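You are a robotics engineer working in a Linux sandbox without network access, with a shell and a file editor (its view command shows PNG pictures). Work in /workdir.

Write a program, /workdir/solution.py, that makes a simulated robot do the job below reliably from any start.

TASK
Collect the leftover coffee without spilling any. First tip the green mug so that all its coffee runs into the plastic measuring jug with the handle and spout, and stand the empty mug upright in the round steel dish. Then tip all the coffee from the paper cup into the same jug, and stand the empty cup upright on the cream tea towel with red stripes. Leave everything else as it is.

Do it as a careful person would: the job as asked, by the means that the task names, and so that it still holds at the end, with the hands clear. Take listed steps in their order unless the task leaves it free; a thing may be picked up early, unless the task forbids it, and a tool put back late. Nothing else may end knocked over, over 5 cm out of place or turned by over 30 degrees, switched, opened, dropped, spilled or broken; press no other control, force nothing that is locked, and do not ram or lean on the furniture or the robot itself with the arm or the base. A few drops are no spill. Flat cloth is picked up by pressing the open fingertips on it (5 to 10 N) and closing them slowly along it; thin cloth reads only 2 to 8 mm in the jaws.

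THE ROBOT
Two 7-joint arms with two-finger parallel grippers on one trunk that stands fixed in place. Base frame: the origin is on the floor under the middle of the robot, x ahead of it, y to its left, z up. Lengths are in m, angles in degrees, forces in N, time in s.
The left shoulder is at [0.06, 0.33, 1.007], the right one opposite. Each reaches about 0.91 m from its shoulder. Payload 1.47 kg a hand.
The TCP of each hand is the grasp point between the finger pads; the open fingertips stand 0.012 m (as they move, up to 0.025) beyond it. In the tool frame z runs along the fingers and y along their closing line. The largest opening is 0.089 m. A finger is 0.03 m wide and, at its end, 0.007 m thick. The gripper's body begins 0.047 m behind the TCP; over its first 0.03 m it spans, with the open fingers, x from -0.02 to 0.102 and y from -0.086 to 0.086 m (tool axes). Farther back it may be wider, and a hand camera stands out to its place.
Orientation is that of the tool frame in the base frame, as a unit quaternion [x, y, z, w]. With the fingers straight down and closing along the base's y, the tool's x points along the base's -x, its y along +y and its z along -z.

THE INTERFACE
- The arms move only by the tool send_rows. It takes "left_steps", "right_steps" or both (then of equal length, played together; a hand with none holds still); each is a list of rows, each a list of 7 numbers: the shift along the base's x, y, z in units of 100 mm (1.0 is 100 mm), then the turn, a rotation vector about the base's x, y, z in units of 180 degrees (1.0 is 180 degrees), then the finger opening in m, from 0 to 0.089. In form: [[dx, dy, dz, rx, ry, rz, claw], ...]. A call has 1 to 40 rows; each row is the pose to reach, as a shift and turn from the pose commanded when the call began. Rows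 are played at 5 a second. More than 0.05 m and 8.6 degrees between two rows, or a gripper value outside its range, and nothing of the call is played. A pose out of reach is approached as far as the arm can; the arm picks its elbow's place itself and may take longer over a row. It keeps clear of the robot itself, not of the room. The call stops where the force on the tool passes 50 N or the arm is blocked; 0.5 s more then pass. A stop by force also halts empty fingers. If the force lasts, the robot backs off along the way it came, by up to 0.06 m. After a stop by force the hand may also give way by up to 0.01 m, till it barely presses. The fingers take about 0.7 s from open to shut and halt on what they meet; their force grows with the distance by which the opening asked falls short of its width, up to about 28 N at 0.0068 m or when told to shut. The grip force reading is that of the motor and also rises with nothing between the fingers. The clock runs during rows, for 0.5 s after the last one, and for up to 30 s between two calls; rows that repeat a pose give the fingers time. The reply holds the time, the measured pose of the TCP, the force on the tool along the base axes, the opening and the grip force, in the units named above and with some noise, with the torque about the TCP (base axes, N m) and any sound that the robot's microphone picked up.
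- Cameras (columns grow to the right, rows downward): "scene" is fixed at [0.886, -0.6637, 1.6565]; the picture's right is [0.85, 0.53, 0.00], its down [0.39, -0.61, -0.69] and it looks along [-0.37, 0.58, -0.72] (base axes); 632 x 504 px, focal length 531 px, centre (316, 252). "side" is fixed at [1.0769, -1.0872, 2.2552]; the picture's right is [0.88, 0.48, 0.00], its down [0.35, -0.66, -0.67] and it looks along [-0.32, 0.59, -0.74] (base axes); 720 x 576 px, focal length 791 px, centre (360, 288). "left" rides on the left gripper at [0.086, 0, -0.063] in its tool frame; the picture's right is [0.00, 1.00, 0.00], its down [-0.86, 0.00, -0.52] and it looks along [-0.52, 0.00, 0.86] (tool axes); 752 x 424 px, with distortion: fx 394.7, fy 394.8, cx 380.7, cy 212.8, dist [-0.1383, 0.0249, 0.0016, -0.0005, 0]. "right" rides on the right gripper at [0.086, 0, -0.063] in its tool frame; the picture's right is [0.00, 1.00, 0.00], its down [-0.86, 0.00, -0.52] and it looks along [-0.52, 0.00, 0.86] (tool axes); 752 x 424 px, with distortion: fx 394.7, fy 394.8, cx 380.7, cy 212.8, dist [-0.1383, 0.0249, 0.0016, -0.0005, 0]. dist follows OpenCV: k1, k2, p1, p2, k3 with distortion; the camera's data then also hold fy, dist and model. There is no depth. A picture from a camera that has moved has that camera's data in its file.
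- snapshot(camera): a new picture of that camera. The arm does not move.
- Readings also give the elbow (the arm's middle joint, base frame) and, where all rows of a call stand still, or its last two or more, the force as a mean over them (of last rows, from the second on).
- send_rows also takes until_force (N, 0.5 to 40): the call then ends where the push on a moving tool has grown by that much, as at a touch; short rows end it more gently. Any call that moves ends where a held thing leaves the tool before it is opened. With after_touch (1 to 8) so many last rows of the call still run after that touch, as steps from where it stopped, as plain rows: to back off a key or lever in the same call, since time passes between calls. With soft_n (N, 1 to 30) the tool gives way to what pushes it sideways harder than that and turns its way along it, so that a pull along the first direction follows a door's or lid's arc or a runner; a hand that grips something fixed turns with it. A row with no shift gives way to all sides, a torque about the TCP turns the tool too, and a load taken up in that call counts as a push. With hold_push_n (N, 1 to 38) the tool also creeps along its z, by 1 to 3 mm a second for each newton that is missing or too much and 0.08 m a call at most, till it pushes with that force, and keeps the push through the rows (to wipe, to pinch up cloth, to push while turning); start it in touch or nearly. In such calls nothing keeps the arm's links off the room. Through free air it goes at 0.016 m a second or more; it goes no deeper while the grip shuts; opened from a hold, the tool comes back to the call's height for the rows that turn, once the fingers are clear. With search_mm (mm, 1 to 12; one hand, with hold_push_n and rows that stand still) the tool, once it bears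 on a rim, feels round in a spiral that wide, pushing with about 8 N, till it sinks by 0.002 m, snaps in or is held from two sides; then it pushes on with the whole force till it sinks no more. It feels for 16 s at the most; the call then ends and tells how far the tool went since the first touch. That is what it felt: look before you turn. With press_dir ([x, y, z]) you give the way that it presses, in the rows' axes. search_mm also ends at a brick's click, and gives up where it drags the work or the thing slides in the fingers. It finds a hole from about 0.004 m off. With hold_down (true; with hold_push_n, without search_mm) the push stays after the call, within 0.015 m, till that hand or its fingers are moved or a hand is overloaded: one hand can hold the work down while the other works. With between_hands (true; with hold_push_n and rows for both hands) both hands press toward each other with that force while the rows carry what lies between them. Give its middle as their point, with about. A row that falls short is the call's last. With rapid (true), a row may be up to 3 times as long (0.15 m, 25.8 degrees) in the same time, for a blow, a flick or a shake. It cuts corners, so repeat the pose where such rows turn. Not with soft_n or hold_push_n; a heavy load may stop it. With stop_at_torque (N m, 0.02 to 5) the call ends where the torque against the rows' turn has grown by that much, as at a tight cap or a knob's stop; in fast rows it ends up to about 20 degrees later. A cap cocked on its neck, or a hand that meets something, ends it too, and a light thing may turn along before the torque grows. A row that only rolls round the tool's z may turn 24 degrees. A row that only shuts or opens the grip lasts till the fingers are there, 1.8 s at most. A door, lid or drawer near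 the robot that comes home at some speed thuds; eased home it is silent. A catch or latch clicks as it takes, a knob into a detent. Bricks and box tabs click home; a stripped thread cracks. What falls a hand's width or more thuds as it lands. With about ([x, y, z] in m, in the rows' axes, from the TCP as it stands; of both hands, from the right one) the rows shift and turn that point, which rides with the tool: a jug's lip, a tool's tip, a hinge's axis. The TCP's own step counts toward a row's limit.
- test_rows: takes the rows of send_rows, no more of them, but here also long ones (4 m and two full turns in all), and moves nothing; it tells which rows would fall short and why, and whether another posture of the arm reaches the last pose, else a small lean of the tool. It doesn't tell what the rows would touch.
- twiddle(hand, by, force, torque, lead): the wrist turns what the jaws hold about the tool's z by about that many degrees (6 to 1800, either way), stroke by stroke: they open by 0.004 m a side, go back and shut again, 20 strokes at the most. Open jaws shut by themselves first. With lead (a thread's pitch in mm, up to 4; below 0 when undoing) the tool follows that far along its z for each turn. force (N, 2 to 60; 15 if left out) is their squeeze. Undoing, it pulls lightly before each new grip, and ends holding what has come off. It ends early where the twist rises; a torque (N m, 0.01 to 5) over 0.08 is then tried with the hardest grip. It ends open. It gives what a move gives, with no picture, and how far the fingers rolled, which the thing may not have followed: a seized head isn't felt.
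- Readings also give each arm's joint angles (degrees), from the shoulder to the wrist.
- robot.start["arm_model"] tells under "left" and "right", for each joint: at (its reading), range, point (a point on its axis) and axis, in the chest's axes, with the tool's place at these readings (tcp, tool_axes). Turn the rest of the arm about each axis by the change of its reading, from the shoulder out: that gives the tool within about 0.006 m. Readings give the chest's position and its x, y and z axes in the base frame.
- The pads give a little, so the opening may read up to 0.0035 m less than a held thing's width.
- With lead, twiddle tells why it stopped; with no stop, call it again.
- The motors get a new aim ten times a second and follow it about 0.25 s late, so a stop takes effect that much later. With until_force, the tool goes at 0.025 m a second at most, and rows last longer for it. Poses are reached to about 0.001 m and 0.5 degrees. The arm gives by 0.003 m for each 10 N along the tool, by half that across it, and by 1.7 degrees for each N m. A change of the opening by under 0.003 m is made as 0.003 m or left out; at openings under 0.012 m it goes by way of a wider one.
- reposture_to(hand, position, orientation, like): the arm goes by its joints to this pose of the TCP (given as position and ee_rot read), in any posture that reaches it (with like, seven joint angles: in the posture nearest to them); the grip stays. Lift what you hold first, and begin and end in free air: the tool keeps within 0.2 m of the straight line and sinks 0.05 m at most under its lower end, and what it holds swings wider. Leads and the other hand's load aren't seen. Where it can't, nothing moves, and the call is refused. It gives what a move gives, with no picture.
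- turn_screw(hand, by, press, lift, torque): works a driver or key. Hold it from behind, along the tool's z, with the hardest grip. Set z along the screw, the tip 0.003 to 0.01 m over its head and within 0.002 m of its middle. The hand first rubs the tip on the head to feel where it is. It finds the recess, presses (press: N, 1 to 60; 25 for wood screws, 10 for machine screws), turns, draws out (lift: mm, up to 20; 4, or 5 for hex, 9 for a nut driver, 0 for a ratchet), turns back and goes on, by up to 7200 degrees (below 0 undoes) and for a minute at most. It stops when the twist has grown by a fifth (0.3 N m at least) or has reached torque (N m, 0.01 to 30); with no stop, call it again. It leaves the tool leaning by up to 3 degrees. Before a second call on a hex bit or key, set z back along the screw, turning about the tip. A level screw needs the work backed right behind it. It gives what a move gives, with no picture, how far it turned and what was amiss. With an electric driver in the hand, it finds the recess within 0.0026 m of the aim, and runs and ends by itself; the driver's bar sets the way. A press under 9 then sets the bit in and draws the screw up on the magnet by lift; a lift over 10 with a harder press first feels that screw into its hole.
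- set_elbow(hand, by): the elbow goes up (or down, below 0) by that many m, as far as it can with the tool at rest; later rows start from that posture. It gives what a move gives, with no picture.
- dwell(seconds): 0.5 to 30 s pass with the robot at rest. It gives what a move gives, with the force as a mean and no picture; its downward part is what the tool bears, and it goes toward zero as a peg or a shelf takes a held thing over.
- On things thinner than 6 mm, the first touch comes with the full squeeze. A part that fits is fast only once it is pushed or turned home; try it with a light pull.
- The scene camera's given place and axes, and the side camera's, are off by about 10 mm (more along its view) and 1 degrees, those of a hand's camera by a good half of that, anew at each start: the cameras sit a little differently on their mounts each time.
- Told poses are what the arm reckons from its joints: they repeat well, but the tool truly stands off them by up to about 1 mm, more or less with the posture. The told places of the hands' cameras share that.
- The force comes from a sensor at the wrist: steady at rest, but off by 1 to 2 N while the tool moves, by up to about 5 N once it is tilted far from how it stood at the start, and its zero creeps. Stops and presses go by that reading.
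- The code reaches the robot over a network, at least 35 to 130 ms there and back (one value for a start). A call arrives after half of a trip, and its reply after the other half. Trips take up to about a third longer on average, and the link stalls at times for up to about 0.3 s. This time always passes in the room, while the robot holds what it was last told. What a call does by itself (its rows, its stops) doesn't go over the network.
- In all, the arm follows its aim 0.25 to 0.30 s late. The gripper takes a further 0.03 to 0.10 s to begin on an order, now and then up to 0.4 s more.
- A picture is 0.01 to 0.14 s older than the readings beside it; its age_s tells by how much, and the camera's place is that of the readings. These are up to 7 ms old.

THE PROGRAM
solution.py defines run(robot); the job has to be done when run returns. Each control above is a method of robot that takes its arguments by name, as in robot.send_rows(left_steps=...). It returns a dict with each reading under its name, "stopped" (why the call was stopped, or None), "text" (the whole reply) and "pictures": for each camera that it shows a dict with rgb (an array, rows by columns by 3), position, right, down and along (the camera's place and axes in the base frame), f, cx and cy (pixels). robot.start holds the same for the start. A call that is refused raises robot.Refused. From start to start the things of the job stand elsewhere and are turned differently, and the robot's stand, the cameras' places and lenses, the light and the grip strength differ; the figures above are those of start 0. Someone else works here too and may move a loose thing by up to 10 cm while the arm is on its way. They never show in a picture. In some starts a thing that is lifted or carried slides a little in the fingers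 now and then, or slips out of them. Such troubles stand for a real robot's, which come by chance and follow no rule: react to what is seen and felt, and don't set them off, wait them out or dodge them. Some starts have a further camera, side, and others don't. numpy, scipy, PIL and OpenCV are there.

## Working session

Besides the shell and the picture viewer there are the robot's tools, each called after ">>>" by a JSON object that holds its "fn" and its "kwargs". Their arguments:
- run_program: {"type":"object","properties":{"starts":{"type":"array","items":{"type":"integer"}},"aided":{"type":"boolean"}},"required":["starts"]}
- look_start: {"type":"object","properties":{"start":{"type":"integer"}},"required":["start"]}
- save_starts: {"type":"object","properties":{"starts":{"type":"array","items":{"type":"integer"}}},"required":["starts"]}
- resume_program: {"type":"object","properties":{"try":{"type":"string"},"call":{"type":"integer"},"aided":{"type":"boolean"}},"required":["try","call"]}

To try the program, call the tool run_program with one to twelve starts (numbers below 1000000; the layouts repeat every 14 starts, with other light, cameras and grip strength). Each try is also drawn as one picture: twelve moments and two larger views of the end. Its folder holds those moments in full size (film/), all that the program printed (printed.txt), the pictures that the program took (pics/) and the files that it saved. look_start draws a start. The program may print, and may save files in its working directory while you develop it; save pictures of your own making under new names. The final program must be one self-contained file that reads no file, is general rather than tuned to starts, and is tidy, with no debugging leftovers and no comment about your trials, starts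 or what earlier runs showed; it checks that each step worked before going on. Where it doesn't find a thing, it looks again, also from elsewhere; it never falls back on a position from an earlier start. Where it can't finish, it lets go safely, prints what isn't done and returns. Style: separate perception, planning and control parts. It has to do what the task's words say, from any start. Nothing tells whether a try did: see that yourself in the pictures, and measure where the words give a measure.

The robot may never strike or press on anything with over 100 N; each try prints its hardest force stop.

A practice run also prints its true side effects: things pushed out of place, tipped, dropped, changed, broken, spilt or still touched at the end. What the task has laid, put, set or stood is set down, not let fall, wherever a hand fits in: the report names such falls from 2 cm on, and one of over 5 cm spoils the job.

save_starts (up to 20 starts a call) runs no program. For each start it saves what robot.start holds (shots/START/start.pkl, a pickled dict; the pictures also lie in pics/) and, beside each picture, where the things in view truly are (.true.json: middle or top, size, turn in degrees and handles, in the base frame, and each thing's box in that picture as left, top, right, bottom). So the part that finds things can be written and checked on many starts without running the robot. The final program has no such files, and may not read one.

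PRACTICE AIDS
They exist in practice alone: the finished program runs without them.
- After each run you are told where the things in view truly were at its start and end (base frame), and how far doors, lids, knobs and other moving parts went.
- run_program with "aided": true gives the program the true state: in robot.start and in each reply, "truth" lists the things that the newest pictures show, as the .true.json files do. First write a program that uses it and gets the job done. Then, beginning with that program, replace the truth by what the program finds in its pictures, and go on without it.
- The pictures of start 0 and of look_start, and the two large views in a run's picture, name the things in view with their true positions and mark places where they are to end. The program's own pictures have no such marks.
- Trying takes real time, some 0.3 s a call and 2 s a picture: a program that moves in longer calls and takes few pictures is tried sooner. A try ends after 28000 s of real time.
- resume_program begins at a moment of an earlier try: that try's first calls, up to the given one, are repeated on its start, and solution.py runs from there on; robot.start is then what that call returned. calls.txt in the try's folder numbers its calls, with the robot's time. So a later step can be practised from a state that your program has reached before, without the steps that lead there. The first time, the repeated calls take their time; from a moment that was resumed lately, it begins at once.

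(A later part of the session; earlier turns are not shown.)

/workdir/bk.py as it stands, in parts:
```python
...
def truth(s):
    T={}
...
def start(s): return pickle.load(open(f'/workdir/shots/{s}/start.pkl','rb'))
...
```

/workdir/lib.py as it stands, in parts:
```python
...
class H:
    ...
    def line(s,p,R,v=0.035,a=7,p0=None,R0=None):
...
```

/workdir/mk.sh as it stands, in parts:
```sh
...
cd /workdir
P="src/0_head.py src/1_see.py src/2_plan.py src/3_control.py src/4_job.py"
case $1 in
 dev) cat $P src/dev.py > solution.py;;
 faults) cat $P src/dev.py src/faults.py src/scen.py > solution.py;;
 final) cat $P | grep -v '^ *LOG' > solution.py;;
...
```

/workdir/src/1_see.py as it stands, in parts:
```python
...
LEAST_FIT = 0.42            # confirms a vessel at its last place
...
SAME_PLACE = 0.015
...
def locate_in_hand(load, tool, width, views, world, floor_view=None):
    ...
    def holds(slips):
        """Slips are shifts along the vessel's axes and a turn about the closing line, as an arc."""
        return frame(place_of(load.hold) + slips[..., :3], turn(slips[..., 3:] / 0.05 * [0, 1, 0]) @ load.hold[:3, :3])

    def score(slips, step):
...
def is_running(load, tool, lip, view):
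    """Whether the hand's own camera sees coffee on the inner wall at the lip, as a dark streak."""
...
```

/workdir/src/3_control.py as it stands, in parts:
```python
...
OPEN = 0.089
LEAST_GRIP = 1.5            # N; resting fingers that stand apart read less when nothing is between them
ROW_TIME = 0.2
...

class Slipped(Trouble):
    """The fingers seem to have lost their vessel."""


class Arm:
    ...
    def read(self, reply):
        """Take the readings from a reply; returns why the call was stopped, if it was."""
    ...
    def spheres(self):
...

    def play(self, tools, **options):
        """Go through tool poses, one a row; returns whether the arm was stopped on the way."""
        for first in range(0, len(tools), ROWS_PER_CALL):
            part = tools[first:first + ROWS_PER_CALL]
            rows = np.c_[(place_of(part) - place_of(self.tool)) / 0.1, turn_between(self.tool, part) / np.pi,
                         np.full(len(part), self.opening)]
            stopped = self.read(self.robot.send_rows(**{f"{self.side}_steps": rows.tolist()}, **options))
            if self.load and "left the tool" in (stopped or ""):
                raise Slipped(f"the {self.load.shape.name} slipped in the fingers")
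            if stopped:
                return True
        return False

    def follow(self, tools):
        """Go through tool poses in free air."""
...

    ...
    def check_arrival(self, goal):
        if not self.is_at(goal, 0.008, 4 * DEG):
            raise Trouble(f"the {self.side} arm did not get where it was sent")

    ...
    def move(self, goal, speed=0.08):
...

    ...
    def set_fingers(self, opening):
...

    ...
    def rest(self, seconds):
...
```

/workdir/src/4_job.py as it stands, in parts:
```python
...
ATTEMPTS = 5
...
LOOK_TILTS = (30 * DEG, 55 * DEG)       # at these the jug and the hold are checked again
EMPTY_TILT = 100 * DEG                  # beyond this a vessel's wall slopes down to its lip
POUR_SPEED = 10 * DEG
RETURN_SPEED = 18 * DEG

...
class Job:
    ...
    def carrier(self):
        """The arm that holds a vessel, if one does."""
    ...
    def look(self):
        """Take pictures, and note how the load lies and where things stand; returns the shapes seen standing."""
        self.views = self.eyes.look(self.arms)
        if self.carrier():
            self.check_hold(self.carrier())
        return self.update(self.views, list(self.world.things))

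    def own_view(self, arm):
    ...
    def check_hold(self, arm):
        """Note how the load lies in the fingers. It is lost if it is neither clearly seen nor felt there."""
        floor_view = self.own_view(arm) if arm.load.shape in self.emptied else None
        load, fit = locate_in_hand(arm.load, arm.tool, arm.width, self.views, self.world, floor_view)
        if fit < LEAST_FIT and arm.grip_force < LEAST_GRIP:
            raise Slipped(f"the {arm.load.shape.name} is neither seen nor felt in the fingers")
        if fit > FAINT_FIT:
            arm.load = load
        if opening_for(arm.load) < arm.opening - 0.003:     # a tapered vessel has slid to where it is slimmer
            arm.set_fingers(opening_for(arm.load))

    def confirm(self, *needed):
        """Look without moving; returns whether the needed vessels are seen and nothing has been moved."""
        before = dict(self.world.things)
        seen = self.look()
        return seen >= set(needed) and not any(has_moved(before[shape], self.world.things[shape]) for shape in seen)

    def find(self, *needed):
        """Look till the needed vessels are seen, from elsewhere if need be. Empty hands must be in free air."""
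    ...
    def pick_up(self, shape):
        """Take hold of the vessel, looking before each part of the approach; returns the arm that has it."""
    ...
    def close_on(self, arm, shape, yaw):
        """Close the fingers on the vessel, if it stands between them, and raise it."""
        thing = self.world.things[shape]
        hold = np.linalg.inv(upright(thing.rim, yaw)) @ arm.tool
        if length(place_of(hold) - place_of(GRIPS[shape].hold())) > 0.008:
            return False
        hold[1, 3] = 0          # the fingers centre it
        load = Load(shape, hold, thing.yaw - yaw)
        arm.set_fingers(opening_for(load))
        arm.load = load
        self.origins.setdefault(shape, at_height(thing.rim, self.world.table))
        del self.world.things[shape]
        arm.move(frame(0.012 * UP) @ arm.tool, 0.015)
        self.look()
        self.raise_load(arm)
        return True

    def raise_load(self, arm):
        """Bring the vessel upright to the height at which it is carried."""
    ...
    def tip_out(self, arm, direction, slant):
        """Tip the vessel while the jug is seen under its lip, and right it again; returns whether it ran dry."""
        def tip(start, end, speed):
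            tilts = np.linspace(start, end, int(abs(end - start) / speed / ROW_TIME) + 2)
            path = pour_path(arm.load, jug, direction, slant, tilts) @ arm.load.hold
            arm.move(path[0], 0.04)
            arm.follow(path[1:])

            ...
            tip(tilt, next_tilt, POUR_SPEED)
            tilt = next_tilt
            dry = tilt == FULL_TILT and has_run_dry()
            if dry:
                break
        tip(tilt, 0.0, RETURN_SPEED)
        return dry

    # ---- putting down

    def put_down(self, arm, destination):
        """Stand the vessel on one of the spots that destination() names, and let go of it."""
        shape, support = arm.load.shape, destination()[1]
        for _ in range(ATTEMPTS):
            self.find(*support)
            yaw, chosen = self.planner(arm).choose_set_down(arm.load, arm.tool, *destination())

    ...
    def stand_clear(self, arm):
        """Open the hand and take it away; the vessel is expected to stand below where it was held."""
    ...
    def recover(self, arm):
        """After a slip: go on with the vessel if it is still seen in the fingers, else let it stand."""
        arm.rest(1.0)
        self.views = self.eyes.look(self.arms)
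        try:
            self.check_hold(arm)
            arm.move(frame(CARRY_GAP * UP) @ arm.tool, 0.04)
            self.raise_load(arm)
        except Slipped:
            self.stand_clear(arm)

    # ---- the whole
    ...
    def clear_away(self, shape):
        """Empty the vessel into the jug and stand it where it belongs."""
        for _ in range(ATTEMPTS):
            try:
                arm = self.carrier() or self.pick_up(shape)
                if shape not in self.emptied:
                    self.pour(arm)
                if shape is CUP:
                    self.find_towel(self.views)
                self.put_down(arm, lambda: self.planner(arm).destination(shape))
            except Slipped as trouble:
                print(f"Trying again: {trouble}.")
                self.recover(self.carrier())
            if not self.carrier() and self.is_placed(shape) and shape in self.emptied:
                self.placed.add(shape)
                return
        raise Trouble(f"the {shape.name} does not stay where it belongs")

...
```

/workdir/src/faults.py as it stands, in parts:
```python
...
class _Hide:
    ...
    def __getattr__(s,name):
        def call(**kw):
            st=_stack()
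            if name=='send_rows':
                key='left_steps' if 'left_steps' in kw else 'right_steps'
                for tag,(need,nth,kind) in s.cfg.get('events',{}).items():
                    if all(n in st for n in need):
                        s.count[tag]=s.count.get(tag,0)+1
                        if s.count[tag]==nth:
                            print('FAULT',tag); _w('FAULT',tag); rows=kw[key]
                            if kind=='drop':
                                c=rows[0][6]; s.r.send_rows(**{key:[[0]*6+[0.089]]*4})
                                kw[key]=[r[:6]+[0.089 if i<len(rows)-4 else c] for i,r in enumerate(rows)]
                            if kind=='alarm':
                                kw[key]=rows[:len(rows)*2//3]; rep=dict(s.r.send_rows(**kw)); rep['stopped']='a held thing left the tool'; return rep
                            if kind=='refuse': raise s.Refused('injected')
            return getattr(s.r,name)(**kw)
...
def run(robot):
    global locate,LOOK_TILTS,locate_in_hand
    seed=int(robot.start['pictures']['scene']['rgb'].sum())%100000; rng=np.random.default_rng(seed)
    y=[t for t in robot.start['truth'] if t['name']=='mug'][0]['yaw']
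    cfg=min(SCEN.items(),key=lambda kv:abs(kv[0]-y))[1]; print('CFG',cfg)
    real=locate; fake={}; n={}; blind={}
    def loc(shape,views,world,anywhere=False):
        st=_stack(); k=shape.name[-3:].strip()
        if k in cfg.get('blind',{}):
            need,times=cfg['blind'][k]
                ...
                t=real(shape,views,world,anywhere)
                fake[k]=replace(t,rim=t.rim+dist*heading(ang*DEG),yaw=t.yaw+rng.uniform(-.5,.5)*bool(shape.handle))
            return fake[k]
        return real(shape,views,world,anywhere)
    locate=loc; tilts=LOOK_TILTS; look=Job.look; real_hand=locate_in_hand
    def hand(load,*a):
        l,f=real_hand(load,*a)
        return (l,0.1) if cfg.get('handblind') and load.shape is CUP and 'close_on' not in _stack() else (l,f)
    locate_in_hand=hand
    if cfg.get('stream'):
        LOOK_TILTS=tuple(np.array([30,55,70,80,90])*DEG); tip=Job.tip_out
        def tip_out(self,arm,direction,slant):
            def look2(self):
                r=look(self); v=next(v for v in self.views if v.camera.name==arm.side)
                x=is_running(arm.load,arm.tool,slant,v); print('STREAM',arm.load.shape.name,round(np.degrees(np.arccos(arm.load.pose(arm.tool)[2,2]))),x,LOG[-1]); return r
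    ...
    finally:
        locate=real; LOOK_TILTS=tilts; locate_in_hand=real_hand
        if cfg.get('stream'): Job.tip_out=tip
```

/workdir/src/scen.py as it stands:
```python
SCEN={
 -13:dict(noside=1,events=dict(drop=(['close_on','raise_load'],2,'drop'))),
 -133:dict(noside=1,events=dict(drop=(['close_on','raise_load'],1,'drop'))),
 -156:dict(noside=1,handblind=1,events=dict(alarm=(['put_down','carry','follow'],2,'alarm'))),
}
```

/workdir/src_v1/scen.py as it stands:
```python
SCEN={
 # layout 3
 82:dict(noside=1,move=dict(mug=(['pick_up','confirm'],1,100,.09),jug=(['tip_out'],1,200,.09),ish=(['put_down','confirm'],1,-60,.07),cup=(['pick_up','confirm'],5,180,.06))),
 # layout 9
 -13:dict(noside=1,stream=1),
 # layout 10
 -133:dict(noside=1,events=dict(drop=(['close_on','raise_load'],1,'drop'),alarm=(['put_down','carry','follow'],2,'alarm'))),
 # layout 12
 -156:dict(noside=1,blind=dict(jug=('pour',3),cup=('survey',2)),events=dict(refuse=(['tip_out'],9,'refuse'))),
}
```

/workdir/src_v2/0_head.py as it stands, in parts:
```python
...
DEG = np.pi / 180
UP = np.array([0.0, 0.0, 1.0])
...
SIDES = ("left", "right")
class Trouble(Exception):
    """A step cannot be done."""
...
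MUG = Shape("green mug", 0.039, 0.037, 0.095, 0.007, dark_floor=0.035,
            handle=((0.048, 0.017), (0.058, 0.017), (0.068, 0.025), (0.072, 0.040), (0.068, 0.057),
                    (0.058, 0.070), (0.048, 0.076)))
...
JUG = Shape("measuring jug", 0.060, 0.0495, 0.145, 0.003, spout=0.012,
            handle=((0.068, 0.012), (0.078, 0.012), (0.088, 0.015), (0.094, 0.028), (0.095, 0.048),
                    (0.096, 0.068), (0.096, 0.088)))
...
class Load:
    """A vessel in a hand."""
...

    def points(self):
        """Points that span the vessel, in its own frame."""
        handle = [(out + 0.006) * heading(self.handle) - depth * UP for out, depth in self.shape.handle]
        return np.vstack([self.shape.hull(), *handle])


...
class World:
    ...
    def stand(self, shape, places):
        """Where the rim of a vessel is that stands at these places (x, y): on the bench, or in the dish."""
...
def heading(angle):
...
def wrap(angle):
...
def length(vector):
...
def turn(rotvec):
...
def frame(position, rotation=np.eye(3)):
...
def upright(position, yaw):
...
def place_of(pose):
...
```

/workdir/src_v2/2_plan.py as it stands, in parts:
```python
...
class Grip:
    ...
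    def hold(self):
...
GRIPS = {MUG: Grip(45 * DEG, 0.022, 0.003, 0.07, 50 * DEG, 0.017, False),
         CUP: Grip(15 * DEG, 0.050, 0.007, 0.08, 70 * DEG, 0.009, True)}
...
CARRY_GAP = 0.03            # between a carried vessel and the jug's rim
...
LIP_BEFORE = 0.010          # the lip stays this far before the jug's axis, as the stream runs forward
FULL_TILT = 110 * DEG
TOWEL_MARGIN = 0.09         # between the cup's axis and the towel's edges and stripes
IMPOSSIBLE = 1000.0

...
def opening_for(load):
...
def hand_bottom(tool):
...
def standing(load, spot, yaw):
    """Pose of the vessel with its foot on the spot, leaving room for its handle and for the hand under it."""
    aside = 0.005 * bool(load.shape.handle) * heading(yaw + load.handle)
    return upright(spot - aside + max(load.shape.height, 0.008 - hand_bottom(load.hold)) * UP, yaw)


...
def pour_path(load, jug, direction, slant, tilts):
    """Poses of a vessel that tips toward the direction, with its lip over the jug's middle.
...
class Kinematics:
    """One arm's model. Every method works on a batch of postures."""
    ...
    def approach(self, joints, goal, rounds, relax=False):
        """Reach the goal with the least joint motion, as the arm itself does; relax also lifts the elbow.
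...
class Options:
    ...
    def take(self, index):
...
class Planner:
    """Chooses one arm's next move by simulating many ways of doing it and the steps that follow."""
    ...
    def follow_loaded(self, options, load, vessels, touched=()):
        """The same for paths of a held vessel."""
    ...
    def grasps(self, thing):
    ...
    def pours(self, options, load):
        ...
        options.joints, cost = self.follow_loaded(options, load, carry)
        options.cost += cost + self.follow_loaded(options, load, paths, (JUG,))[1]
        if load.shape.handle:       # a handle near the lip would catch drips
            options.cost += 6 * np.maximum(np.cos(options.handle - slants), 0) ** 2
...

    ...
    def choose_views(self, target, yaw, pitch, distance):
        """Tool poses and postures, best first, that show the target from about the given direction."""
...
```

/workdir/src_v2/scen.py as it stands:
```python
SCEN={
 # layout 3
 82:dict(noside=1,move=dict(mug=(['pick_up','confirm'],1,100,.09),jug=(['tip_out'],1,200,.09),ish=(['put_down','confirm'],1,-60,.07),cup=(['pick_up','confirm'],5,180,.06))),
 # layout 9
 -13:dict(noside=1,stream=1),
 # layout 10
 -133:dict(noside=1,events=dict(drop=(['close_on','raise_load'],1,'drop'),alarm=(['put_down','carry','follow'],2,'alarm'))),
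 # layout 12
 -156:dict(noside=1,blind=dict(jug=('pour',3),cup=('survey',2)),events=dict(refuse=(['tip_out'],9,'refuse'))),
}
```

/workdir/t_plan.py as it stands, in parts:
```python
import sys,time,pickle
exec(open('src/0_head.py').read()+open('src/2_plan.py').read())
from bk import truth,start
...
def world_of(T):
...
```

```bash
cd /workdir && python3 - <<'E'
def sub(f,a,b):
    s=open(f).read(); assert s.count(a)==1,(f,a,s.count(a)); open(f,'w').write(s.replace(a,b))
# ---- geometry / planning
sub('src/0_head.py','''    def points(self):
        """Points that span the vessel, in its own frame."""
''','''    def tilt(self, tool):
        return np.arccos(min(self.pose(tool)[2, 2], 1))

    def slid(self, shift, angle):
        """The hold after a shift along the vessel's axes and a turn about the fingers' closing line."""
        return frame(place_of(self.hold) + shift, turn(np.multiply.outer(angle, [0, 1, 0])) @ self.hold[:3, :3])

    def points(self):
        """Points that span the vessel, in its own frame."""
''')
sub('src/1_see.py','''        """Slips are shifts along the vessel's axes and a turn about the closing line, as an arc."""
        return frame(place_of(load.hold) + slips[..., :3], turn(slips[..., 3:] / 0.05 * [0, 1, 0]) @ load.hold[:3, :3])
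''','''        """A slip is a shift, and a turn given as an arc."""
        return load.slid(slips[..., :3], slips[..., 3] / 0.05)
''')
sub('src/2_plan.py','''FULL_TILT = 110 * DEG
''','''FULL_TILT = 110 * DEG
SAG = 15 * DEG              # a vessel may turn this far between the fingers while it is tipped
''')
sub('src/2_plan.py','''    """Pose of the vessel with its foot on the spot, leaving room for its handle and for the hand under it."""
    aside = 0.005 * bool(load.shape.handle) * heading(yaw + load.handle)
    return upright(spot - aside + max(load.shape.height, 0.008 - hand_bottom(load.hold)) * UP, yaw)
''','''    """Pose of the vessel with its foot on the spot, leaving room for its handle.

    If it is held so low that the hand would touch the bench, it leans a little on the far edge of its foot.
    """
    edge = load.shape.foot * heading(0)
    for lean in np.arange(0, 13, 2) * DEG:
        pose = frame(edge, turn([0, lean, 0])) @ frame(load.shape.height * UP - edge)
        lift = max(0.008 - hand_bottom(pose @ load.hold), 0)
        if not lift:
            break
    aside = 0.005 * bool(load.shape.handle) * heading(yaw + load.handle)
    return upright(spot - aside + lift * UP, yaw) @ pose
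''')
sub('src/2_plan.py','''        options.cost += cost + self.follow_loaded(options, load, paths, (JUG,))[1]
''','''        tipped, tipping_cost = self.follow_loaded(options, load, paths, (JUG,))
        options.cost += cost + tipping_cost
        for sag in (-SAG, SAG):
            options.cost += 4 * (self.kinematics.approach(tipped, paths[:, -1] @ load.slid(0, sag), 6)[1] > 0.002)
''')
# ---- control
sub('src/3_control.py','''LEAST_GRIP = 1.5 ''','''LEAST_GRIP = 1.0 ''')
sub('src/3_control.py','''class Slipped(Trouble):
    """The fingers seem to have lost their vessel."""
''','''class Mishap(Trouble):
    """Something went wrong with a vessel in the hand; after a look, the step may be tried again."""
''')
sub('src/3_control.py','raise Slipped(f"the {self.load.shape.name} slipped','raise Mishap(f"the {self.load.shape.name} slipped')
sub('src/3_control.py','''            raise Trouble(f"the {self.side} arm did not get where it was sent")''','''            raise (Mishap if self.load else Trouble)(f"the {self.side} arm did not get where it was sent")''')
# ---- job
sub('src/4_job.py','''POUR_SPEED = 10 * DEG
''','''FIRST_RETURN = 20 * DEG                 # this much of the way back is cut short, as the arm may be stretched
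POUR_SPEED = 10 * DEG
''')
sub('src/4_job.py','''        if self.carrier():
            self.check_hold(self.carrier())
''','''        if (arm := self.carrier()) and not self.check_hold(arm):
            raise Mishap(f"the {arm.load.shape.name} is neither seen nor felt in the fingers")
''')
sub('src/4_job.py','''        """Note how the load lies in the fingers. It is lost if it is neither clearly seen nor felt there."""
''','''        """Note how the load lies in the fingers; returns whether it is clearly seen or felt there."""
''')
sub('src/4_job.py','''        if fit < LEAST_FIT and arm.grip_force < LEAST_GRIP:
            raise Slipped(f"the {arm.load.shape.name} is neither seen nor felt in the fingers")
''','')
sub('src/4_job.py','''            arm.set_fingers(opening_for(arm.load))

    def confirm''','''            arm.set_fingers(opening_for(arm.load))
        return fit > LEAST_FIT or arm.grip_force > LEAST_GRIP

    def confirm''')
sub('src/4_job.py','''if it stands between them, and raise it."""''','''if it stands between them, and lift it a little."""''')
sub('src/4_job.py','''        self.look()
        self.raise_load(arm)
        return True
''','''        self.look()
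        return True
''')
s=open('src/4_job.py').read(); a=s.index('        def tip(start, end, speed):'); b=s.index('    # ---- putting down')
s=s[:a]+'''        def tilt():
            return arm.load.tilt(arm.tool)

        def tip(start, end, speed):
            """Returns whether the vessel got there without a mishap."""
            tilts = np.linspace(start, end, int(abs(end - start) / speed / ROW_TIME) + 2)
            path = pour_path(arm.load, jug, direction, slant, tilts) @ arm.load.hold
            try:
                arm.move(path[0], 0.025)
                arm.follow(path[1:])
            except Mishap as mishap:
                print(f"Righting it: {mishap}.")
                arm.rest(1.0)
                self.look()
                return False
            return True

        def has_run_dry():
            arm.rest(2.5)
            self.look()
            return tilt() > EMPTY_TILT and not is_running(arm.load, arm.tool, slant, self.own_view(arm))

        jug, dry = self.world.things[JUG], False
        for next_tilt in (*LOOK_TILTS, FULL_TILT, FULL_TILT, FULL_TILT):
            if JUG not in self.look() or length(self.world.things[JUG].rim - jug.rim) > SAME_PLACE:
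                break
            jug = self.world.things[JUG]
            if not tip(tilt(), next_tilt, POUR_SPEED):
                break
            dry = next_tilt == FULL_TILT and has_run_dry()
            if dry:
                break
        if not any(tip(max(tilt() - FIRST_RETURN, 0), 0.0, RETURN_SPEED) for _ in range(ATTEMPTS)):
            raise Trouble(f"could not right the {arm.load.shape.name}")
        return dry

'''+s[b:]; open('src/4_job.py','w').write(s)
sub('src/4_job.py','''        """After a slip: go on with the vessel if it is still seen in the fingers, else let it stand."""
        arm.rest(1.0)
        self.views = self.eyes.look(self.arms)
        try:
            self.check_hold(arm)
            arm.move(frame(CARRY_GAP * UP) @ arm.tool, 0.04)
            self.raise_load(arm)
        except Slipped:
            self.stand_clear(arm)
''','''        """After a mishap: keep the vessel if it is still in the fingers, else take the hand away."""
        arm.rest(1.0)
        self.views = self.eyes.look(self.arms)
        if not self.check_hold(arm):
            self.stand_clear(arm)
''')
sub('src/4_job.py','''                arm = self.carrier() or self.pick_up(shape)
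''','''                arm = self.carrier() or self.pick_up(shape)
                self.raise_load(arm)
''')
sub('src/4_job.py','''            except Slipped as trouble:
                print(f"Trying again: {trouble}.")
''','''            except Mishap as mishap:
                print(f"Trying again: {mishap}.")
''')
E
grep -n Slipped src/*.py; ./mk.sh dev; python3 -m pyflakes solution.py 2>/dev/null | head; awk 'length>120' src/[0-4]*.py
sed -i "s#^exec(open('src/0_head.py').read()+open('src/2_plan.py').read())#import os; S=os.environ.get('S','src'); exec(open(S+'/0_head.py').read()+open(S+'/2_plan.py').read())#" t_plan.py
(S=src_v2 python3 t_plan.py $(seq 1 13) 14 > /tmp/p2.txt 2>&1 &) ; timeout 550 python3 t_plan.py $(seq 1 13) 14 > /tmp/p3.txt 2>&1; sleep 5; diff <(sed 's/ t[0-9]* / /' /tmp/p2.txt) <(sed 's/ t[0-9]* / /' /tmp/p3.txt) | cut -c1-220; wc -l /tmp/p2.txt /tmp/p3.txt; tail -n 3 /tmp/p3.txt | cut -c1-200
```

```text
1601 solution.py
9,10c9,10
< 5 green mug n 10 yaw -146 handle -48 c 1.4 [  -3.   28.    4.   75.   25.  113. -142.] | pour -120 50 c 0.3 [  11.   42.   12.   56.   17.  121. -143.] | set -105 [0.49 0.46 0.77] c 0.2 [ -24.   32.  -10.   98.   33.  
< 5 paper cup n 10 yaw 70 handle 30 c 0.4 [ -53.   21.    3.  104.   59.  104. -132.] | pour 45 -70 c 0.4 [ -16.   16.   34.  118.   66.   81. -130.] | set 75 [0.78 0.05 0.76] c 1.0 [   4.   73.   26.   54.   71.   45. -
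---
> 5 green mug n 10 yaw -146 handle -48 c 1.4 [  -3.   28.    4.   75.   25.  113. -142.] | pour -15 50 c 0.6 [  7. -27.  21. 148.  67.  37. -84.] | set -45 [0.49 0.46 0.77] c 0.3 [ -16.    8.  -19.  137.   68.   51. -132
> 5 paper cup n 10 yaw 70 handle 30 c 0.4 [ -53.   21.    3.  104.   59.  104. -132.] | pour 30 -70 c 0.4 [ -18.    3.   36.  132.   84.   72. -133.] | set 75 [0.78 0.05 0.76] c 1.0 [   4.   74.   27.   54.   70.   45. -
16c16
< 8 paper cup n 12 yaw 102 handle -130 c 0.5 [ -45.   26.    4.   95.   42.  122. -141.] | pour 60 -70 c 0.3 [ -17.   23.   24.  106.   49.  102. -134.] | set 75 [0.78 0.05 0.76] c 1.0 [   6.   73.   23.   54.   74.   47
---
> 8 paper cup n 12 yaw 102 handle -130 c 0.5 [ -45.   26.    4.   95.   42.  122. -141.] | pour 45 -70 c 0.3 [ -20.   10.   24.  123.   61.   93. -135.] | set 75 [0.78 0.05 0.76] c 1.0 [   6.   73.   23.   54.   74.   46
20c20
< 10 paper cup n 12 yaw 103 handle -50 c 0.5 [ -45.   26.    4.   94.   42.  122. -142.] | pour 30 -70 c 0.3 [ -24.   10.   20.  124.   67.   88. -134.] | set 90 [ 0.72 -0.01  0.76] c 2.8 [  -3.   67.   21.   64.   66.  
---
> 10 paper cup n 12 yaw -77 handle 130 c 1.4 [ 46.  -2.   1. 132. -56. 104. 139.] | pour 30 70 c 0.3 [ 52.   4.   5. 130. -75.  85. 135.] | set -15 [0.78 0.05 0.76] c 1.0 [ 40.  67.  -2.  59. -98.  51. 125.]
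28c28
< 14 paper cup n 12 yaw 73 handle 0 c 0.4 [ -50.   22.    3.  102.   59.  104. -132.] | pour 30 -70 c 0.4 [ -16.   16.   30.  118.   75.   72. -129.] | set 60 [0.83 0.04 0.76] c 1.3 [   8.   76.   26.   48.   81.   32. -
---
> 14 paper cup n 12 yaw 73 handle 0 c 0.4 [ -50.   22.    3.  102.   59.  104. -132.] | pour 15 -70 c 0.4 [ -15.    5.   34.  130.   94.   61. -133.] | set 60 [0.83 0.04 0.76] c 1.3 [   8.   76.   26.   48.   81.   31. -
   28 /tmp/p2.txt
   28 /tmp/p3.txt
   56 total
13 paper cup t3 n 12 yaw -126 handle 160 c 0.5 [ 17.  27.  -4.  93. -45. 120. 139.] | pour 15 70 c 0.3 [ 44.  10.  23. 123. -60. 104. 141.] | set 0 [0.78 0.05 0.76] c 1.0 [  28.   60.    9.   71. -126
14 green mug t1 n 9 yaw 15 handle 156 c 0.6 [ 14. -25.   6. 147. -50.  29.  74.] | pour 45 50 c 0.4 [ 13.  -3.  29. 126. -56.  30.  81.] | set 75 [0.55 0.42 0.77] c 0.2 [ -8.  15.  13. 128. -67.  53. 
14 paper cup t3 n 12 yaw 73 handle 0 c 0.4 [ -50.   22.    3.  102.   59.  104. -132.] | pour 15 -70 c 0.4 [ -15.    5.   34.  130.   94.   61. -133.] | set 60 [0.83 0.04 0.76] c 1.3 [   8.   76.   26
```

```bash
cd /workdir && grep "^12 \|^5 " /tmp/p3.txt | cut -c1-250; cat > t_p12.py <<'E'
from t_plan import *
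s=int(sys.argv[1]); w=world_of(truth(s)); st=start(s); K={k:Kinematics(st,k) for k in SIDES}; q={k:np.radians(st[k+'_joint angles']) for k in SIDES}
def P(k):
    o=SIDES[k=='left']; return Planner(K[k],q[k],w,K[o].spheres(q[o][None])[0])
for k,sg in (('left',1),('right',-1)): q[k]=P(k).choose_views(np.array([0.5,sg*0.3,0.76]),0,75*DEG,0.5)[0][1]
q['right']=P('right').choose_views(w.things[JUG].rim,90*DEG,35*DEG,0.45)[0][1]
p=P('left'); load=Load(MUG,GRIPS[MUG].hold(),0.); g=p.grasps(w.things[MUG])
for i in range(len(g.cost)):
    o=g.take([i]); o.choice=[None]
    try: o2=p.pours(o,load)
    except Trouble: print('yaw %.0f'%(g.choice[i][0]/DEG),'none'); continue
    print('yaw %.0f handle %.0f cost %.1f'%(wrap(g.choice[i][0])/DEG,wrap(g.handle[i])/DEG,g.cost[i]),np.degrees(g.joints[i]).round())
    for j in range(min(3,len(o2.cost))):
        path=pour_path(load,w.things[JUG],*o2.choice[j],np.linspace(0,FULL_TILT,12)); qq,c=p.follow(o2.joints[j][None],(path@load.hold)[None],(JUG,MUG))
        print('     pour %.0f %.0f cost %.1f'%(wrap(o2.choice[j][0])/DEG,o2.choice[j][1]/DEG,o2.cost[j]),np.degrees(qq[0]).round(),[round(K['left'].approach(qq,path[-1:]@load.slid(0,a),6)[1][0],4) for a in (-SAG,SAG)])
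E
python3 t_p12.py 12
```

```text
5 green mug t1 n 10 yaw -146 handle -48 c 1.4 [  -3.   28.    4.   75.   25.  113. -142.] | pour -15 50 c 0.6 [  7. -27.  21. 148.  67.  37. -84.] | set -45 [0.49 0.46 0.77] c 0.3 [ -16.    8.  -19.  137.   68.   51. -132.]
5 paper cup t4 n 10 yaw 70 handle 30 c 0.4 [ -53.   21.    3.  104.   59.  104. -132.] | pour 30 -70 c 0.4 [ -18.    3.   36.  132.   84.   72. -133.] | set 75 [0.78 0.05 0.76] c 1.0 [   4.   74.   27.   54.   70.   45. -120.]
12 green mug t1 n 4 yaw -120 handle -36 c 0.4 [  -3.   18.    3.   91.   37.   95. -125.] | pour 0 50 c 0.8 [ 11. -17.  36. 142.  59.  12. -55.] | set -45 [0.47 0.48 0.77] c 0.4 [  -7.    7.  -31.  138.   67.   54. -134.]
12 paper cup t3 n 12 yaw 67 handle -170 c 1.2 [ -70.    6.    1.  123.   47.  113. -143.] | pour 45 -70 c 0.5 [ -30.   17.   38.  118.   59.   87. -131.] | set 75 [0.73 0.04 0.76] c 1.2 [  -5.   64.   34.   76.   75.   40. -132.]
yaw -144 handle -12 cost 0.3 [   4.   28.    5.   79.   29.  106. -135.]
     pour 0 50 cost 2.5 [  1.  49.  27.  72.  45. 109.  10.] [np.float64(0.0), np.float64(0.0)]
     pour 15 50 cost 3.4 [-9. 38. 33. 92. 52. 93.  8.] [np.float64(0.0), np.float64(0.0)]
     pour -135 -50 cost 4.6 [  21.   11.   41.  129. -100.   76.    3.] [np.float64(0.0), np.float64(0.0)]
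yaw -120 handle -36 cost 0.4 [   0.   14.    5.  100.   39.   89. -124.]
     pour 0 50 cost 1.2 [ -1.  50.  30.  72.  43. 108.  11.] [np.float64(0.0), np.float64(0.0)]
     pour 15 50 cost 2.1 [-11.  39.  35.  92.  50.  91.   9.] [np.float64(0.0), np.float64(0.0)]
     pour 30 50 cost 3.8 [-22.  30.  44. 109.  60.  76.   6.] [np.float64(0.0), np.float64(0.0)]
yaw 0 handle -156 cost 7.0 [  5. -20.  19. 146. -44.  17.  64.]
     pour 30 50 cost 7.5 [ 24.  24. -11. 107.  77.  95.  -0.] [np.float64(0.0), np.float64(0.0)]
     pour 45 50 cost 7.7 [ 13.  14.   4. 121.  86.  78.  -2.] [np.float64(0.0), np.float64(0.0)]
     pour 60 50 cost 8.1 [  4.   6.  18. 132. 101.  64.  -5.] [np.float64(0.0), np.float64(0.0)]
yaw 0 none
```

```bash
cd /workdir && python3 - <<'E'
s=open('src/faults.py').read()
s=s.replace("global locate,LOOK_TILTS,locate_in_hand","global locate,LOOK_TILTS,locate_in_hand,SAG,hand_bottom")
s=s.replace("key='left_steps' if 'left_steps' in kw else 'right_steps'\n","key='left_steps' if 'left_steps' in kw else 'right_steps'; st.append(key)\n                if len(kw[key])>20: st.append('long')\n")
s=s.replace("    locate_in_hand=hand\n","""    locate_in_hand=hand; sag=SAG; hb=hand_bottom
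    if cfg.get('nosag'): SAG=0.
    if cfg.get('lean'): hand_bottom=lambda t: hb(t)-0.035*(_sys._getframe(1).f_code.co_name=='standing')
""")
s=s.replace("locate_in_hand=real_hand\n        if","locate_in_hand=real_hand; SAG=sag; hand_bottom=hb\n        if")
open('src/faults.py','w').write(s)
open('src/scen.py','w').write('''SCEN={
 -13:dict(noside=1,events=dict(drop=(['raise_load','right_steps'],1,'drop'))),
 -133:dict(lean=1,events=dict(mug=(['tip_out','left_steps','long'],1,'alarm'),cup=(['tip_out','right_steps','long'],2,'alarm'))),
 82:dict(events=dict(mug=(['tip_out','left_steps','long'],2,'alarm'),cup=(['tip_out','right_steps','long'],1,'alarm'))),
 -156:dict(noside=1,nosag=1,handblind=1,events=dict(alarm=(['put_down','carry','right_steps','long'],1,'alarm'))),
}
''')
E
./mk.sh faults; grep -n "SAG=sag" src/faults.py
```

```text
1681 solution.py
73:        locate=real; LOOK_TILTS=tilts; locate_in_hand=real_hand; SAG=sag; hand_bottom=hb
```

>>> {"fn": "run_program", "kwargs": {"starts": [166,164,157,163], "aided": true}}

```text
start 166: the program ran to its end; ended at 232 s after 152 calls; force stops 0; side effects: none; picture: runs/023_start166/film.png
truly, at the start (base frame, m): mug middle [0.489, 0.128, 0.807], turned -156.0 degrees; measuring jug middle [0.48, -0.035, 0.832], turned -90.0 degrees; parts dish top [0.474, 0.476, 0.774], turned 85.0 degrees; paper cup middle [0.366, -0.436, 0.816], turned -103.0 degrees; striped linen tea towel middle [0.791, 0.1, 0.761], its own corners [[0.581, 0.405, 0.761], [0.584, -0.195, 0.761], [1.006, -0.199, 0.761], [1.004, 0.401, 0.762]], 100% lying open
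truly, at the end (base frame, m): mug middle [0.474, 0.463, 0.821], turned -96.0 degrees; measuring jug middle [0.48, -0.035, 0.832], turned -90.0 degrees; parts dish top [0.474, 0.476, 0.774], turned 85.0 degrees; paper cup middle [0.655, 0.168, 0.817], turned 29.0 degrees; striped linen tea towel middle [0.791, 0.1, 0.761], its own corners [[0.581, 0.405, 0.761], [0.584, -0.195, 0.761], [1.006, -0.199, 0.761], [1.004, 0.401, 0.762]], 100% lying open; steel parts dish middle [0.474, 0.476, 0.781], turned 85.0 degrees; tare key middle [0.626, 0.466, 0.777], slid to -0.0 (shut 0.0, open 0.002); scale power key middle [0.63, 0.534, 0.777], slid to -0.0 (shut 0.0, open 0.002); pocket scale middle [0.672, 0.498, 0.769], turned -93.0 degrees; lifting lever middle [0.86, 0.418, 0.851], turned to -0.0 degrees (shut 0.0, open 38.0); gauge zero key middle [0.847, 0.475, 0.908], slid to -0.0 (shut 0.0, open 0.002); gauge power key middle [0.847, 0.495, 0.908], slid to -0.0 (shut 0.0, open 0.002)
truly, parts that move: tare key slides from 0 (shut) to 2 (open) mm: -0 at the start, -0 to -0 on the way, -0 at the end; scale power key slides from 0 (shut) to 2 (open) mm: -0 at the start, -0 to -0 on the way, -0 at the end; gauge zero key slides from 0 (shut) to 2 (open) mm: -0 at the start, -0 to -0 on the way, -0 at the end; gauge power key slides from 0 (shut) to 2 (open) mm: -0 at the start, -0 to -0 on the way, -0 at the end; lifting lever turns from 0 (shut) to 38 (open) degrees: -0 at the start, -0 to -0 on the way, -0 at the end; fob light button slides from 0 (shut) to 2 (open) mm: -0 at the start, -0 to -0 on the way, -0 at the end; carabiner gate turns from 0 (shut) to 32 (open) degrees: -0 at the start, -0 to -0 on the way, -0 at the end; orange pen thumb slider slides from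 0 (shut) to 8 (open) mm: 0 at the start, 0 to 0 on the way, 0 at the end
CFG {'noside': 1, 'nosag': 1, 'handblind': 1, 'events': {'alarm': (['put_down', 'carry', 'right_steps', 'long'], 1, 'alarm')}}
FAULT alarm
Trying again: the paper cup slipped in the fingers.
Done.
cpu 61 s, calls 152, clock 230

start 164: the program ran to its end; ended at 293 s after 224 calls; force stops 0; side effects: none; picture: runs/023_start164/film.png
truly, at the start (base frame, m): mug middle [0.51, 0.17, 0.807], turned -133.0 degrees; measuring jug middle [0.524, -0.114, 0.832], turned -82.0 degrees; parts dish top [0.505, 0.509, 0.774], turned 108.0 degrees; paper cup middle [0.421, -0.359, 0.816], turned 53.0 degrees; striped linen tea towel middle [0.841, 0.05, 0.761], its own corners [[0.631, 0.355, 0.761], [0.634, -0.245, 0.761], [1.056, -0.249, 0.761], [1.054, 0.351, 0.762]], 100% lying open
truly, at the end (base frame, m): mug middle [0.509, 0.497, 0.821], turned -90.0 degrees; measuring jug middle [0.524, -0.114, 0.832], turned -82.0 degrees; parts dish top [0.505, 0.509, 0.774], turned 108.0 degrees; paper cup middle [0.71, 0.002, 0.822], turned 38.0 degrees; striped linen tea towel middle [0.841, 0.05, 0.761], its own corners [[0.631, 0.355, 0.761], [0.634, -0.245, 0.761], [1.056, -0.249, 0.761], [1.054, 0.351, 0.762]], 100% lying open; tare key middle [0.676, 0.416, 0.777], slid to -0.0 (shut 0.0, open 0.002); steel parts dish middle [0.505, 0.509, 0.781], turned 108.0 degrees; scale power key middle [0.68, 0.484, 0.777], slid to -0.0 (shut 0.0, open 0.002); pocket scale middle [0.722, 0.448, 0.769], turned -93.0 degrees
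truly, parts that move: tare key slides from 0 (shut) to 2 (open) mm: -0 at the start, -0 to -0 on the way, -0 at the end; scale power key slides from 0 (shut) to 2 (open) mm: -0 at the start, -0 to -0 on the way, -0 at the end; gauge zero key slides from 0 (shut) to 2 (open) mm: -0 at the start, -0 to -0 on the way, -0 at the end; gauge power key slides from 0 (shut) to 2 (open) mm: -0 at the start, -0 to -0 on the way, -0 at the end; fob light button slides from 0 (shut) to 2 (open) mm: -0 at the start, -0 to -0 on the way, -0 at the end; carabiner gate turns from 0 (shut) to 32 (open) degrees: -0 at the start, -0 to -0 on the way, -0 at the end; orange pen thumb slider slides from 0 (shut) to 8 (open) mm: 0 at the start, 0 to 0 on the way, 0 at the end; white pen thumb slider slides from 0 (shut) to 8 (open) mm: 0 at the start, 0 to 0 on the way, 0 at the end
CFG {'lean': 1, 'events': {'mug': (['tip_out', 'left_steps', 'long'], 1, 'alarm'), 'cup': (['tip_out', 'right_steps', 'long'], 2, 'alarm')}}
FAULT mug
Righting it: the green mug slipped in the fingers.
FAULT cup
Righting it: the paper cup slipped in the fingers.
Done.
cpu 94 s, calls 224, clock 292

start 157: the program ran to its end; ended at 293 s after 212 calls; force stops 0; side effects: none; picture: runs/023_start157/film.png
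truly, at the start (base frame, m): mug middle [0.414, 0.223, 0.807], turned 82.0 degrees; measuring jug middle [0.509, -0.059, 0.832], turned 11.0 degrees; parts dish top [0.453, 0.541, 0.774], turned 60.0 degrees; paper cup middle [0.561, -0.473, 0.816], turned -67.0 degrees; striped linen tea towel middle [0.841, 0.05, 0.761], its own corners [[0.631, 0.355, 0.761], [0.634, -0.245, 0.761], [1.056, -0.249, 0.761], [1.054, 0.351, 0.762]], 100% lying open
truly, at the end (base frame, m): mug middle [0.446, 0.548, 0.821], turned 143.0 degrees; measuring jug middle [0.509, -0.059, 0.832], turned 11.0 degrees; parts dish top [0.453, 0.541, 0.774], turned 60.0 degrees; paper cup middle [0.771, 0.057, 0.817], turned -50.0 degrees; striped linen tea towel middle [0.841, 0.05, 0.761], its own corners [[0.631, 0.355, 0.761], [0.634, -0.245, 0.761], [1.056, -0.249, 0.761], [1.054, 0.351, 0.762]], 100% lying open; tare key middle [0.676, 0.416, 0.777], slid to -0.0 (shut 0.0, open 0.002); steel carabiner middle [0.669, -0.329, 0.767], turned -82.0 degrees; white slider pen middle [0.74, -0.346, 0.769], turned -92.0 degrees; carabiner gate middle [0.656, -0.33, 0.767], turned to -0.0 degrees (shut 0.0, open 32.0); blue slider pen middle [0.766, -0.35, 0.769], turned -87.0 degrees; orange slider pen middle [0.713, -0.352, 0.769], turned -86.0 degrees; white pen thumb slider middle [0.74, -0.356, 0.776], slid to 0.0 (shut 0.0, open 0.008); blue pen thumb slider middle [0.766, -0.36, 0.776], slid to 0.0 (shut 0.0, open 0.008); orange pen thumb slider middle [0.714, -0.362, 0.776], slid to 0.0 (shut 0.0, open 0.008); scale power key middle [0.68, 0.484, 0.777], slid to -0.0 (shut 0.0, open 0.002); steel parts dish middle [0.453, 0.541, 0.781], turned 60.0 degrees
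truly, parts that move: tare key slides from 0 (shut) to 2 (open) mm: -0 at the start, -0 to -0 on the way, -0 at the end; scale power key slides from 0 (shut) to 2 (open) mm: -0 at the start, -0 to -0 on the way, -0 at the end; gauge zero key slides from 0 (shut) to 2 (open) mm: -0 at the start, -0 to -0 on the way, -0 at the end; gauge power key slides from 0 (shut) to 2 (open) mm: -0 at the start, -0 to -0 on the way, -0 at the end; fob light button slides from 0 (shut) to 2 (open) mm: -0 at the start, -0 to -0 on the way, -0 at the end; carabiner gate turns from 0 (shut) to 32 (open) degrees: -0 at the start, -0 to -0 on the way, -0 at the end; orange pen thumb slider slides from 0 (shut) to 8 (open) mm: 0 at the start, 0 to 0 on the way, 0 at the end; white pen thumb slider slides from 0 (shut) to 8 (open) mm: 0 at the start, 0 to 0 on the way, 0 at the end
CFG {'events': {'mug': (['tip_out', 'left_steps', 'long'], 2, 'alarm'), 'cup': (['tip_out', 'right_steps', 'long'], 1, 'alarm')}}
FAULT mug
Righting it: the green mug slipped in the fingers.
FAULT cup
Righting it: the paper cup slipped in the fingers.
   TRUTH paper cup [0.771 0.062 0.82 ] -> [0.771 0.057 0.817] yaw -50.0 tilt 0 call 202 ['put_down', 'stand_clear', 'release', 'set_fingers']
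Done.
cpu 88 s, calls 212, clock 291

start 163: the program ran to its end; ended at 272 s after 178 calls; force stops 0; side effects: none; picture: runs/023_start163/film.png
truly, at the start (base frame, m): mug middle [0.382, 0.148, 0.807], turned -13.0 degrees; measuring jug middle [0.416, -0.152, 0.832], turned -9.0 degrees; parts dish top [0.414, 0.441, 0.774], turned 23.0 degrees; paper cup middle [0.507, -0.505, 0.816], turned 164.0 degrees; striped linen tea towel middle [0.791, 0.05, 0.761], its own corners [[0.581, 0.355, 0.761], [0.584, -0.245, 0.761], [1.006, -0.249, 0.761], [1.004, 0.351, 0.762]], 100% lying open
truly, at the end (base frame, m): mug middle [0.417, 0.449, 0.821], turned 68.0 degrees; measuring jug middle [0.416, -0.152, 0.832], turned -9.0 degrees; parts dish top [0.414, 0.441, 0.774], turned 23.0 degrees; paper cup middle [0.717, 0.055, 0.817], turned -142.0 degrees; striped linen tea towel middle [0.791, 0.05, 0.761], its own corners [[0.581, 0.355, 0.761], [0.584, -0.245, 0.761], [1.006, -0.249, 0.761], [1.004, 0.351, 0.762]], 100% lying open; white slider pen middle [0.69, -0.346, 0.769], turned -92.0 degrees; blue slider pen middle [0.716, -0.35, 0.769], turned -87.0 degrees; steel carabiner middle [0.619, -0.329, 0.767], turned -82.0 degrees; carabiner gate middle [0.606, -0.33, 0.767], turned to -0.0 degrees (shut 0.0, open 32.0); orange slider pen middle [0.663, -0.352, 0.769], turned -86.0 degrees; blue pen thumb slider middle [0.716, -0.36, 0.776], slid to 0.0 (shut 0.0, open 0.008); steel parts dish middle [0.414, 0.441, 0.781], turned 23.0 degrees; turntable key middle [0.766, -0.368, 0.777], slid to -0.0 (shut 0.0, open 0.002); turntable platter middle [0.848, -0.368, 0.792], turned to -0.0 degrees (shut 0.0, open 360.0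); show case lid middle [1.077, -0.02, 0.79], turned to -0.0 degrees (shut 0.0, open 100.0); capsule cap middle [0.62, -0.397, 0.802], turned -90.0 degrees
truly, parts that move: tare key slides from 0 (shut) to 2 (open) mm: -0 at the start, -0 to -0 on the way, -0 at the end; scale power key slides from 0 (shut) to 2 (open) mm: -0 at the start, -0 to -0 on the way, -0 at the end; gauge zero key slides from 0 (shut) to 2 (open) mm: -0 at the start, -0 to -0 on the way, -0 at the end; gauge power key slides from 0 (shut) to 2 (open) mm: -0 at the start, -0 to -0 on the way, -0 at the end; contact arm turns from 0 (shut) to 78 (open) degrees: -0 at the start, -0 to -0 on the way, -0 at the end; lifting lever turns from 0 (shut) to 38 (open) degrees: -0 at the start, -0 to -0 on the way, -0 at the end; fob light button slides from 0 (shut) to 2 (open) mm: -0 at the start, -0 to -0 on the way, -0 at the end; carabiner gate turns from 0 (shut) to 32 (open) degrees: -0 at the start, -0 to -0 on the way, -0 at the end
CFG {'noside': 1, 'events': {'drop': (['raise_load', 'right_steps'], 1, 'drop')}}
FAULT drop
Trying again: the paper cup is neither seen nor felt in the fingers.
Done.
cpu 66 s, calls 177, clock 270
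```

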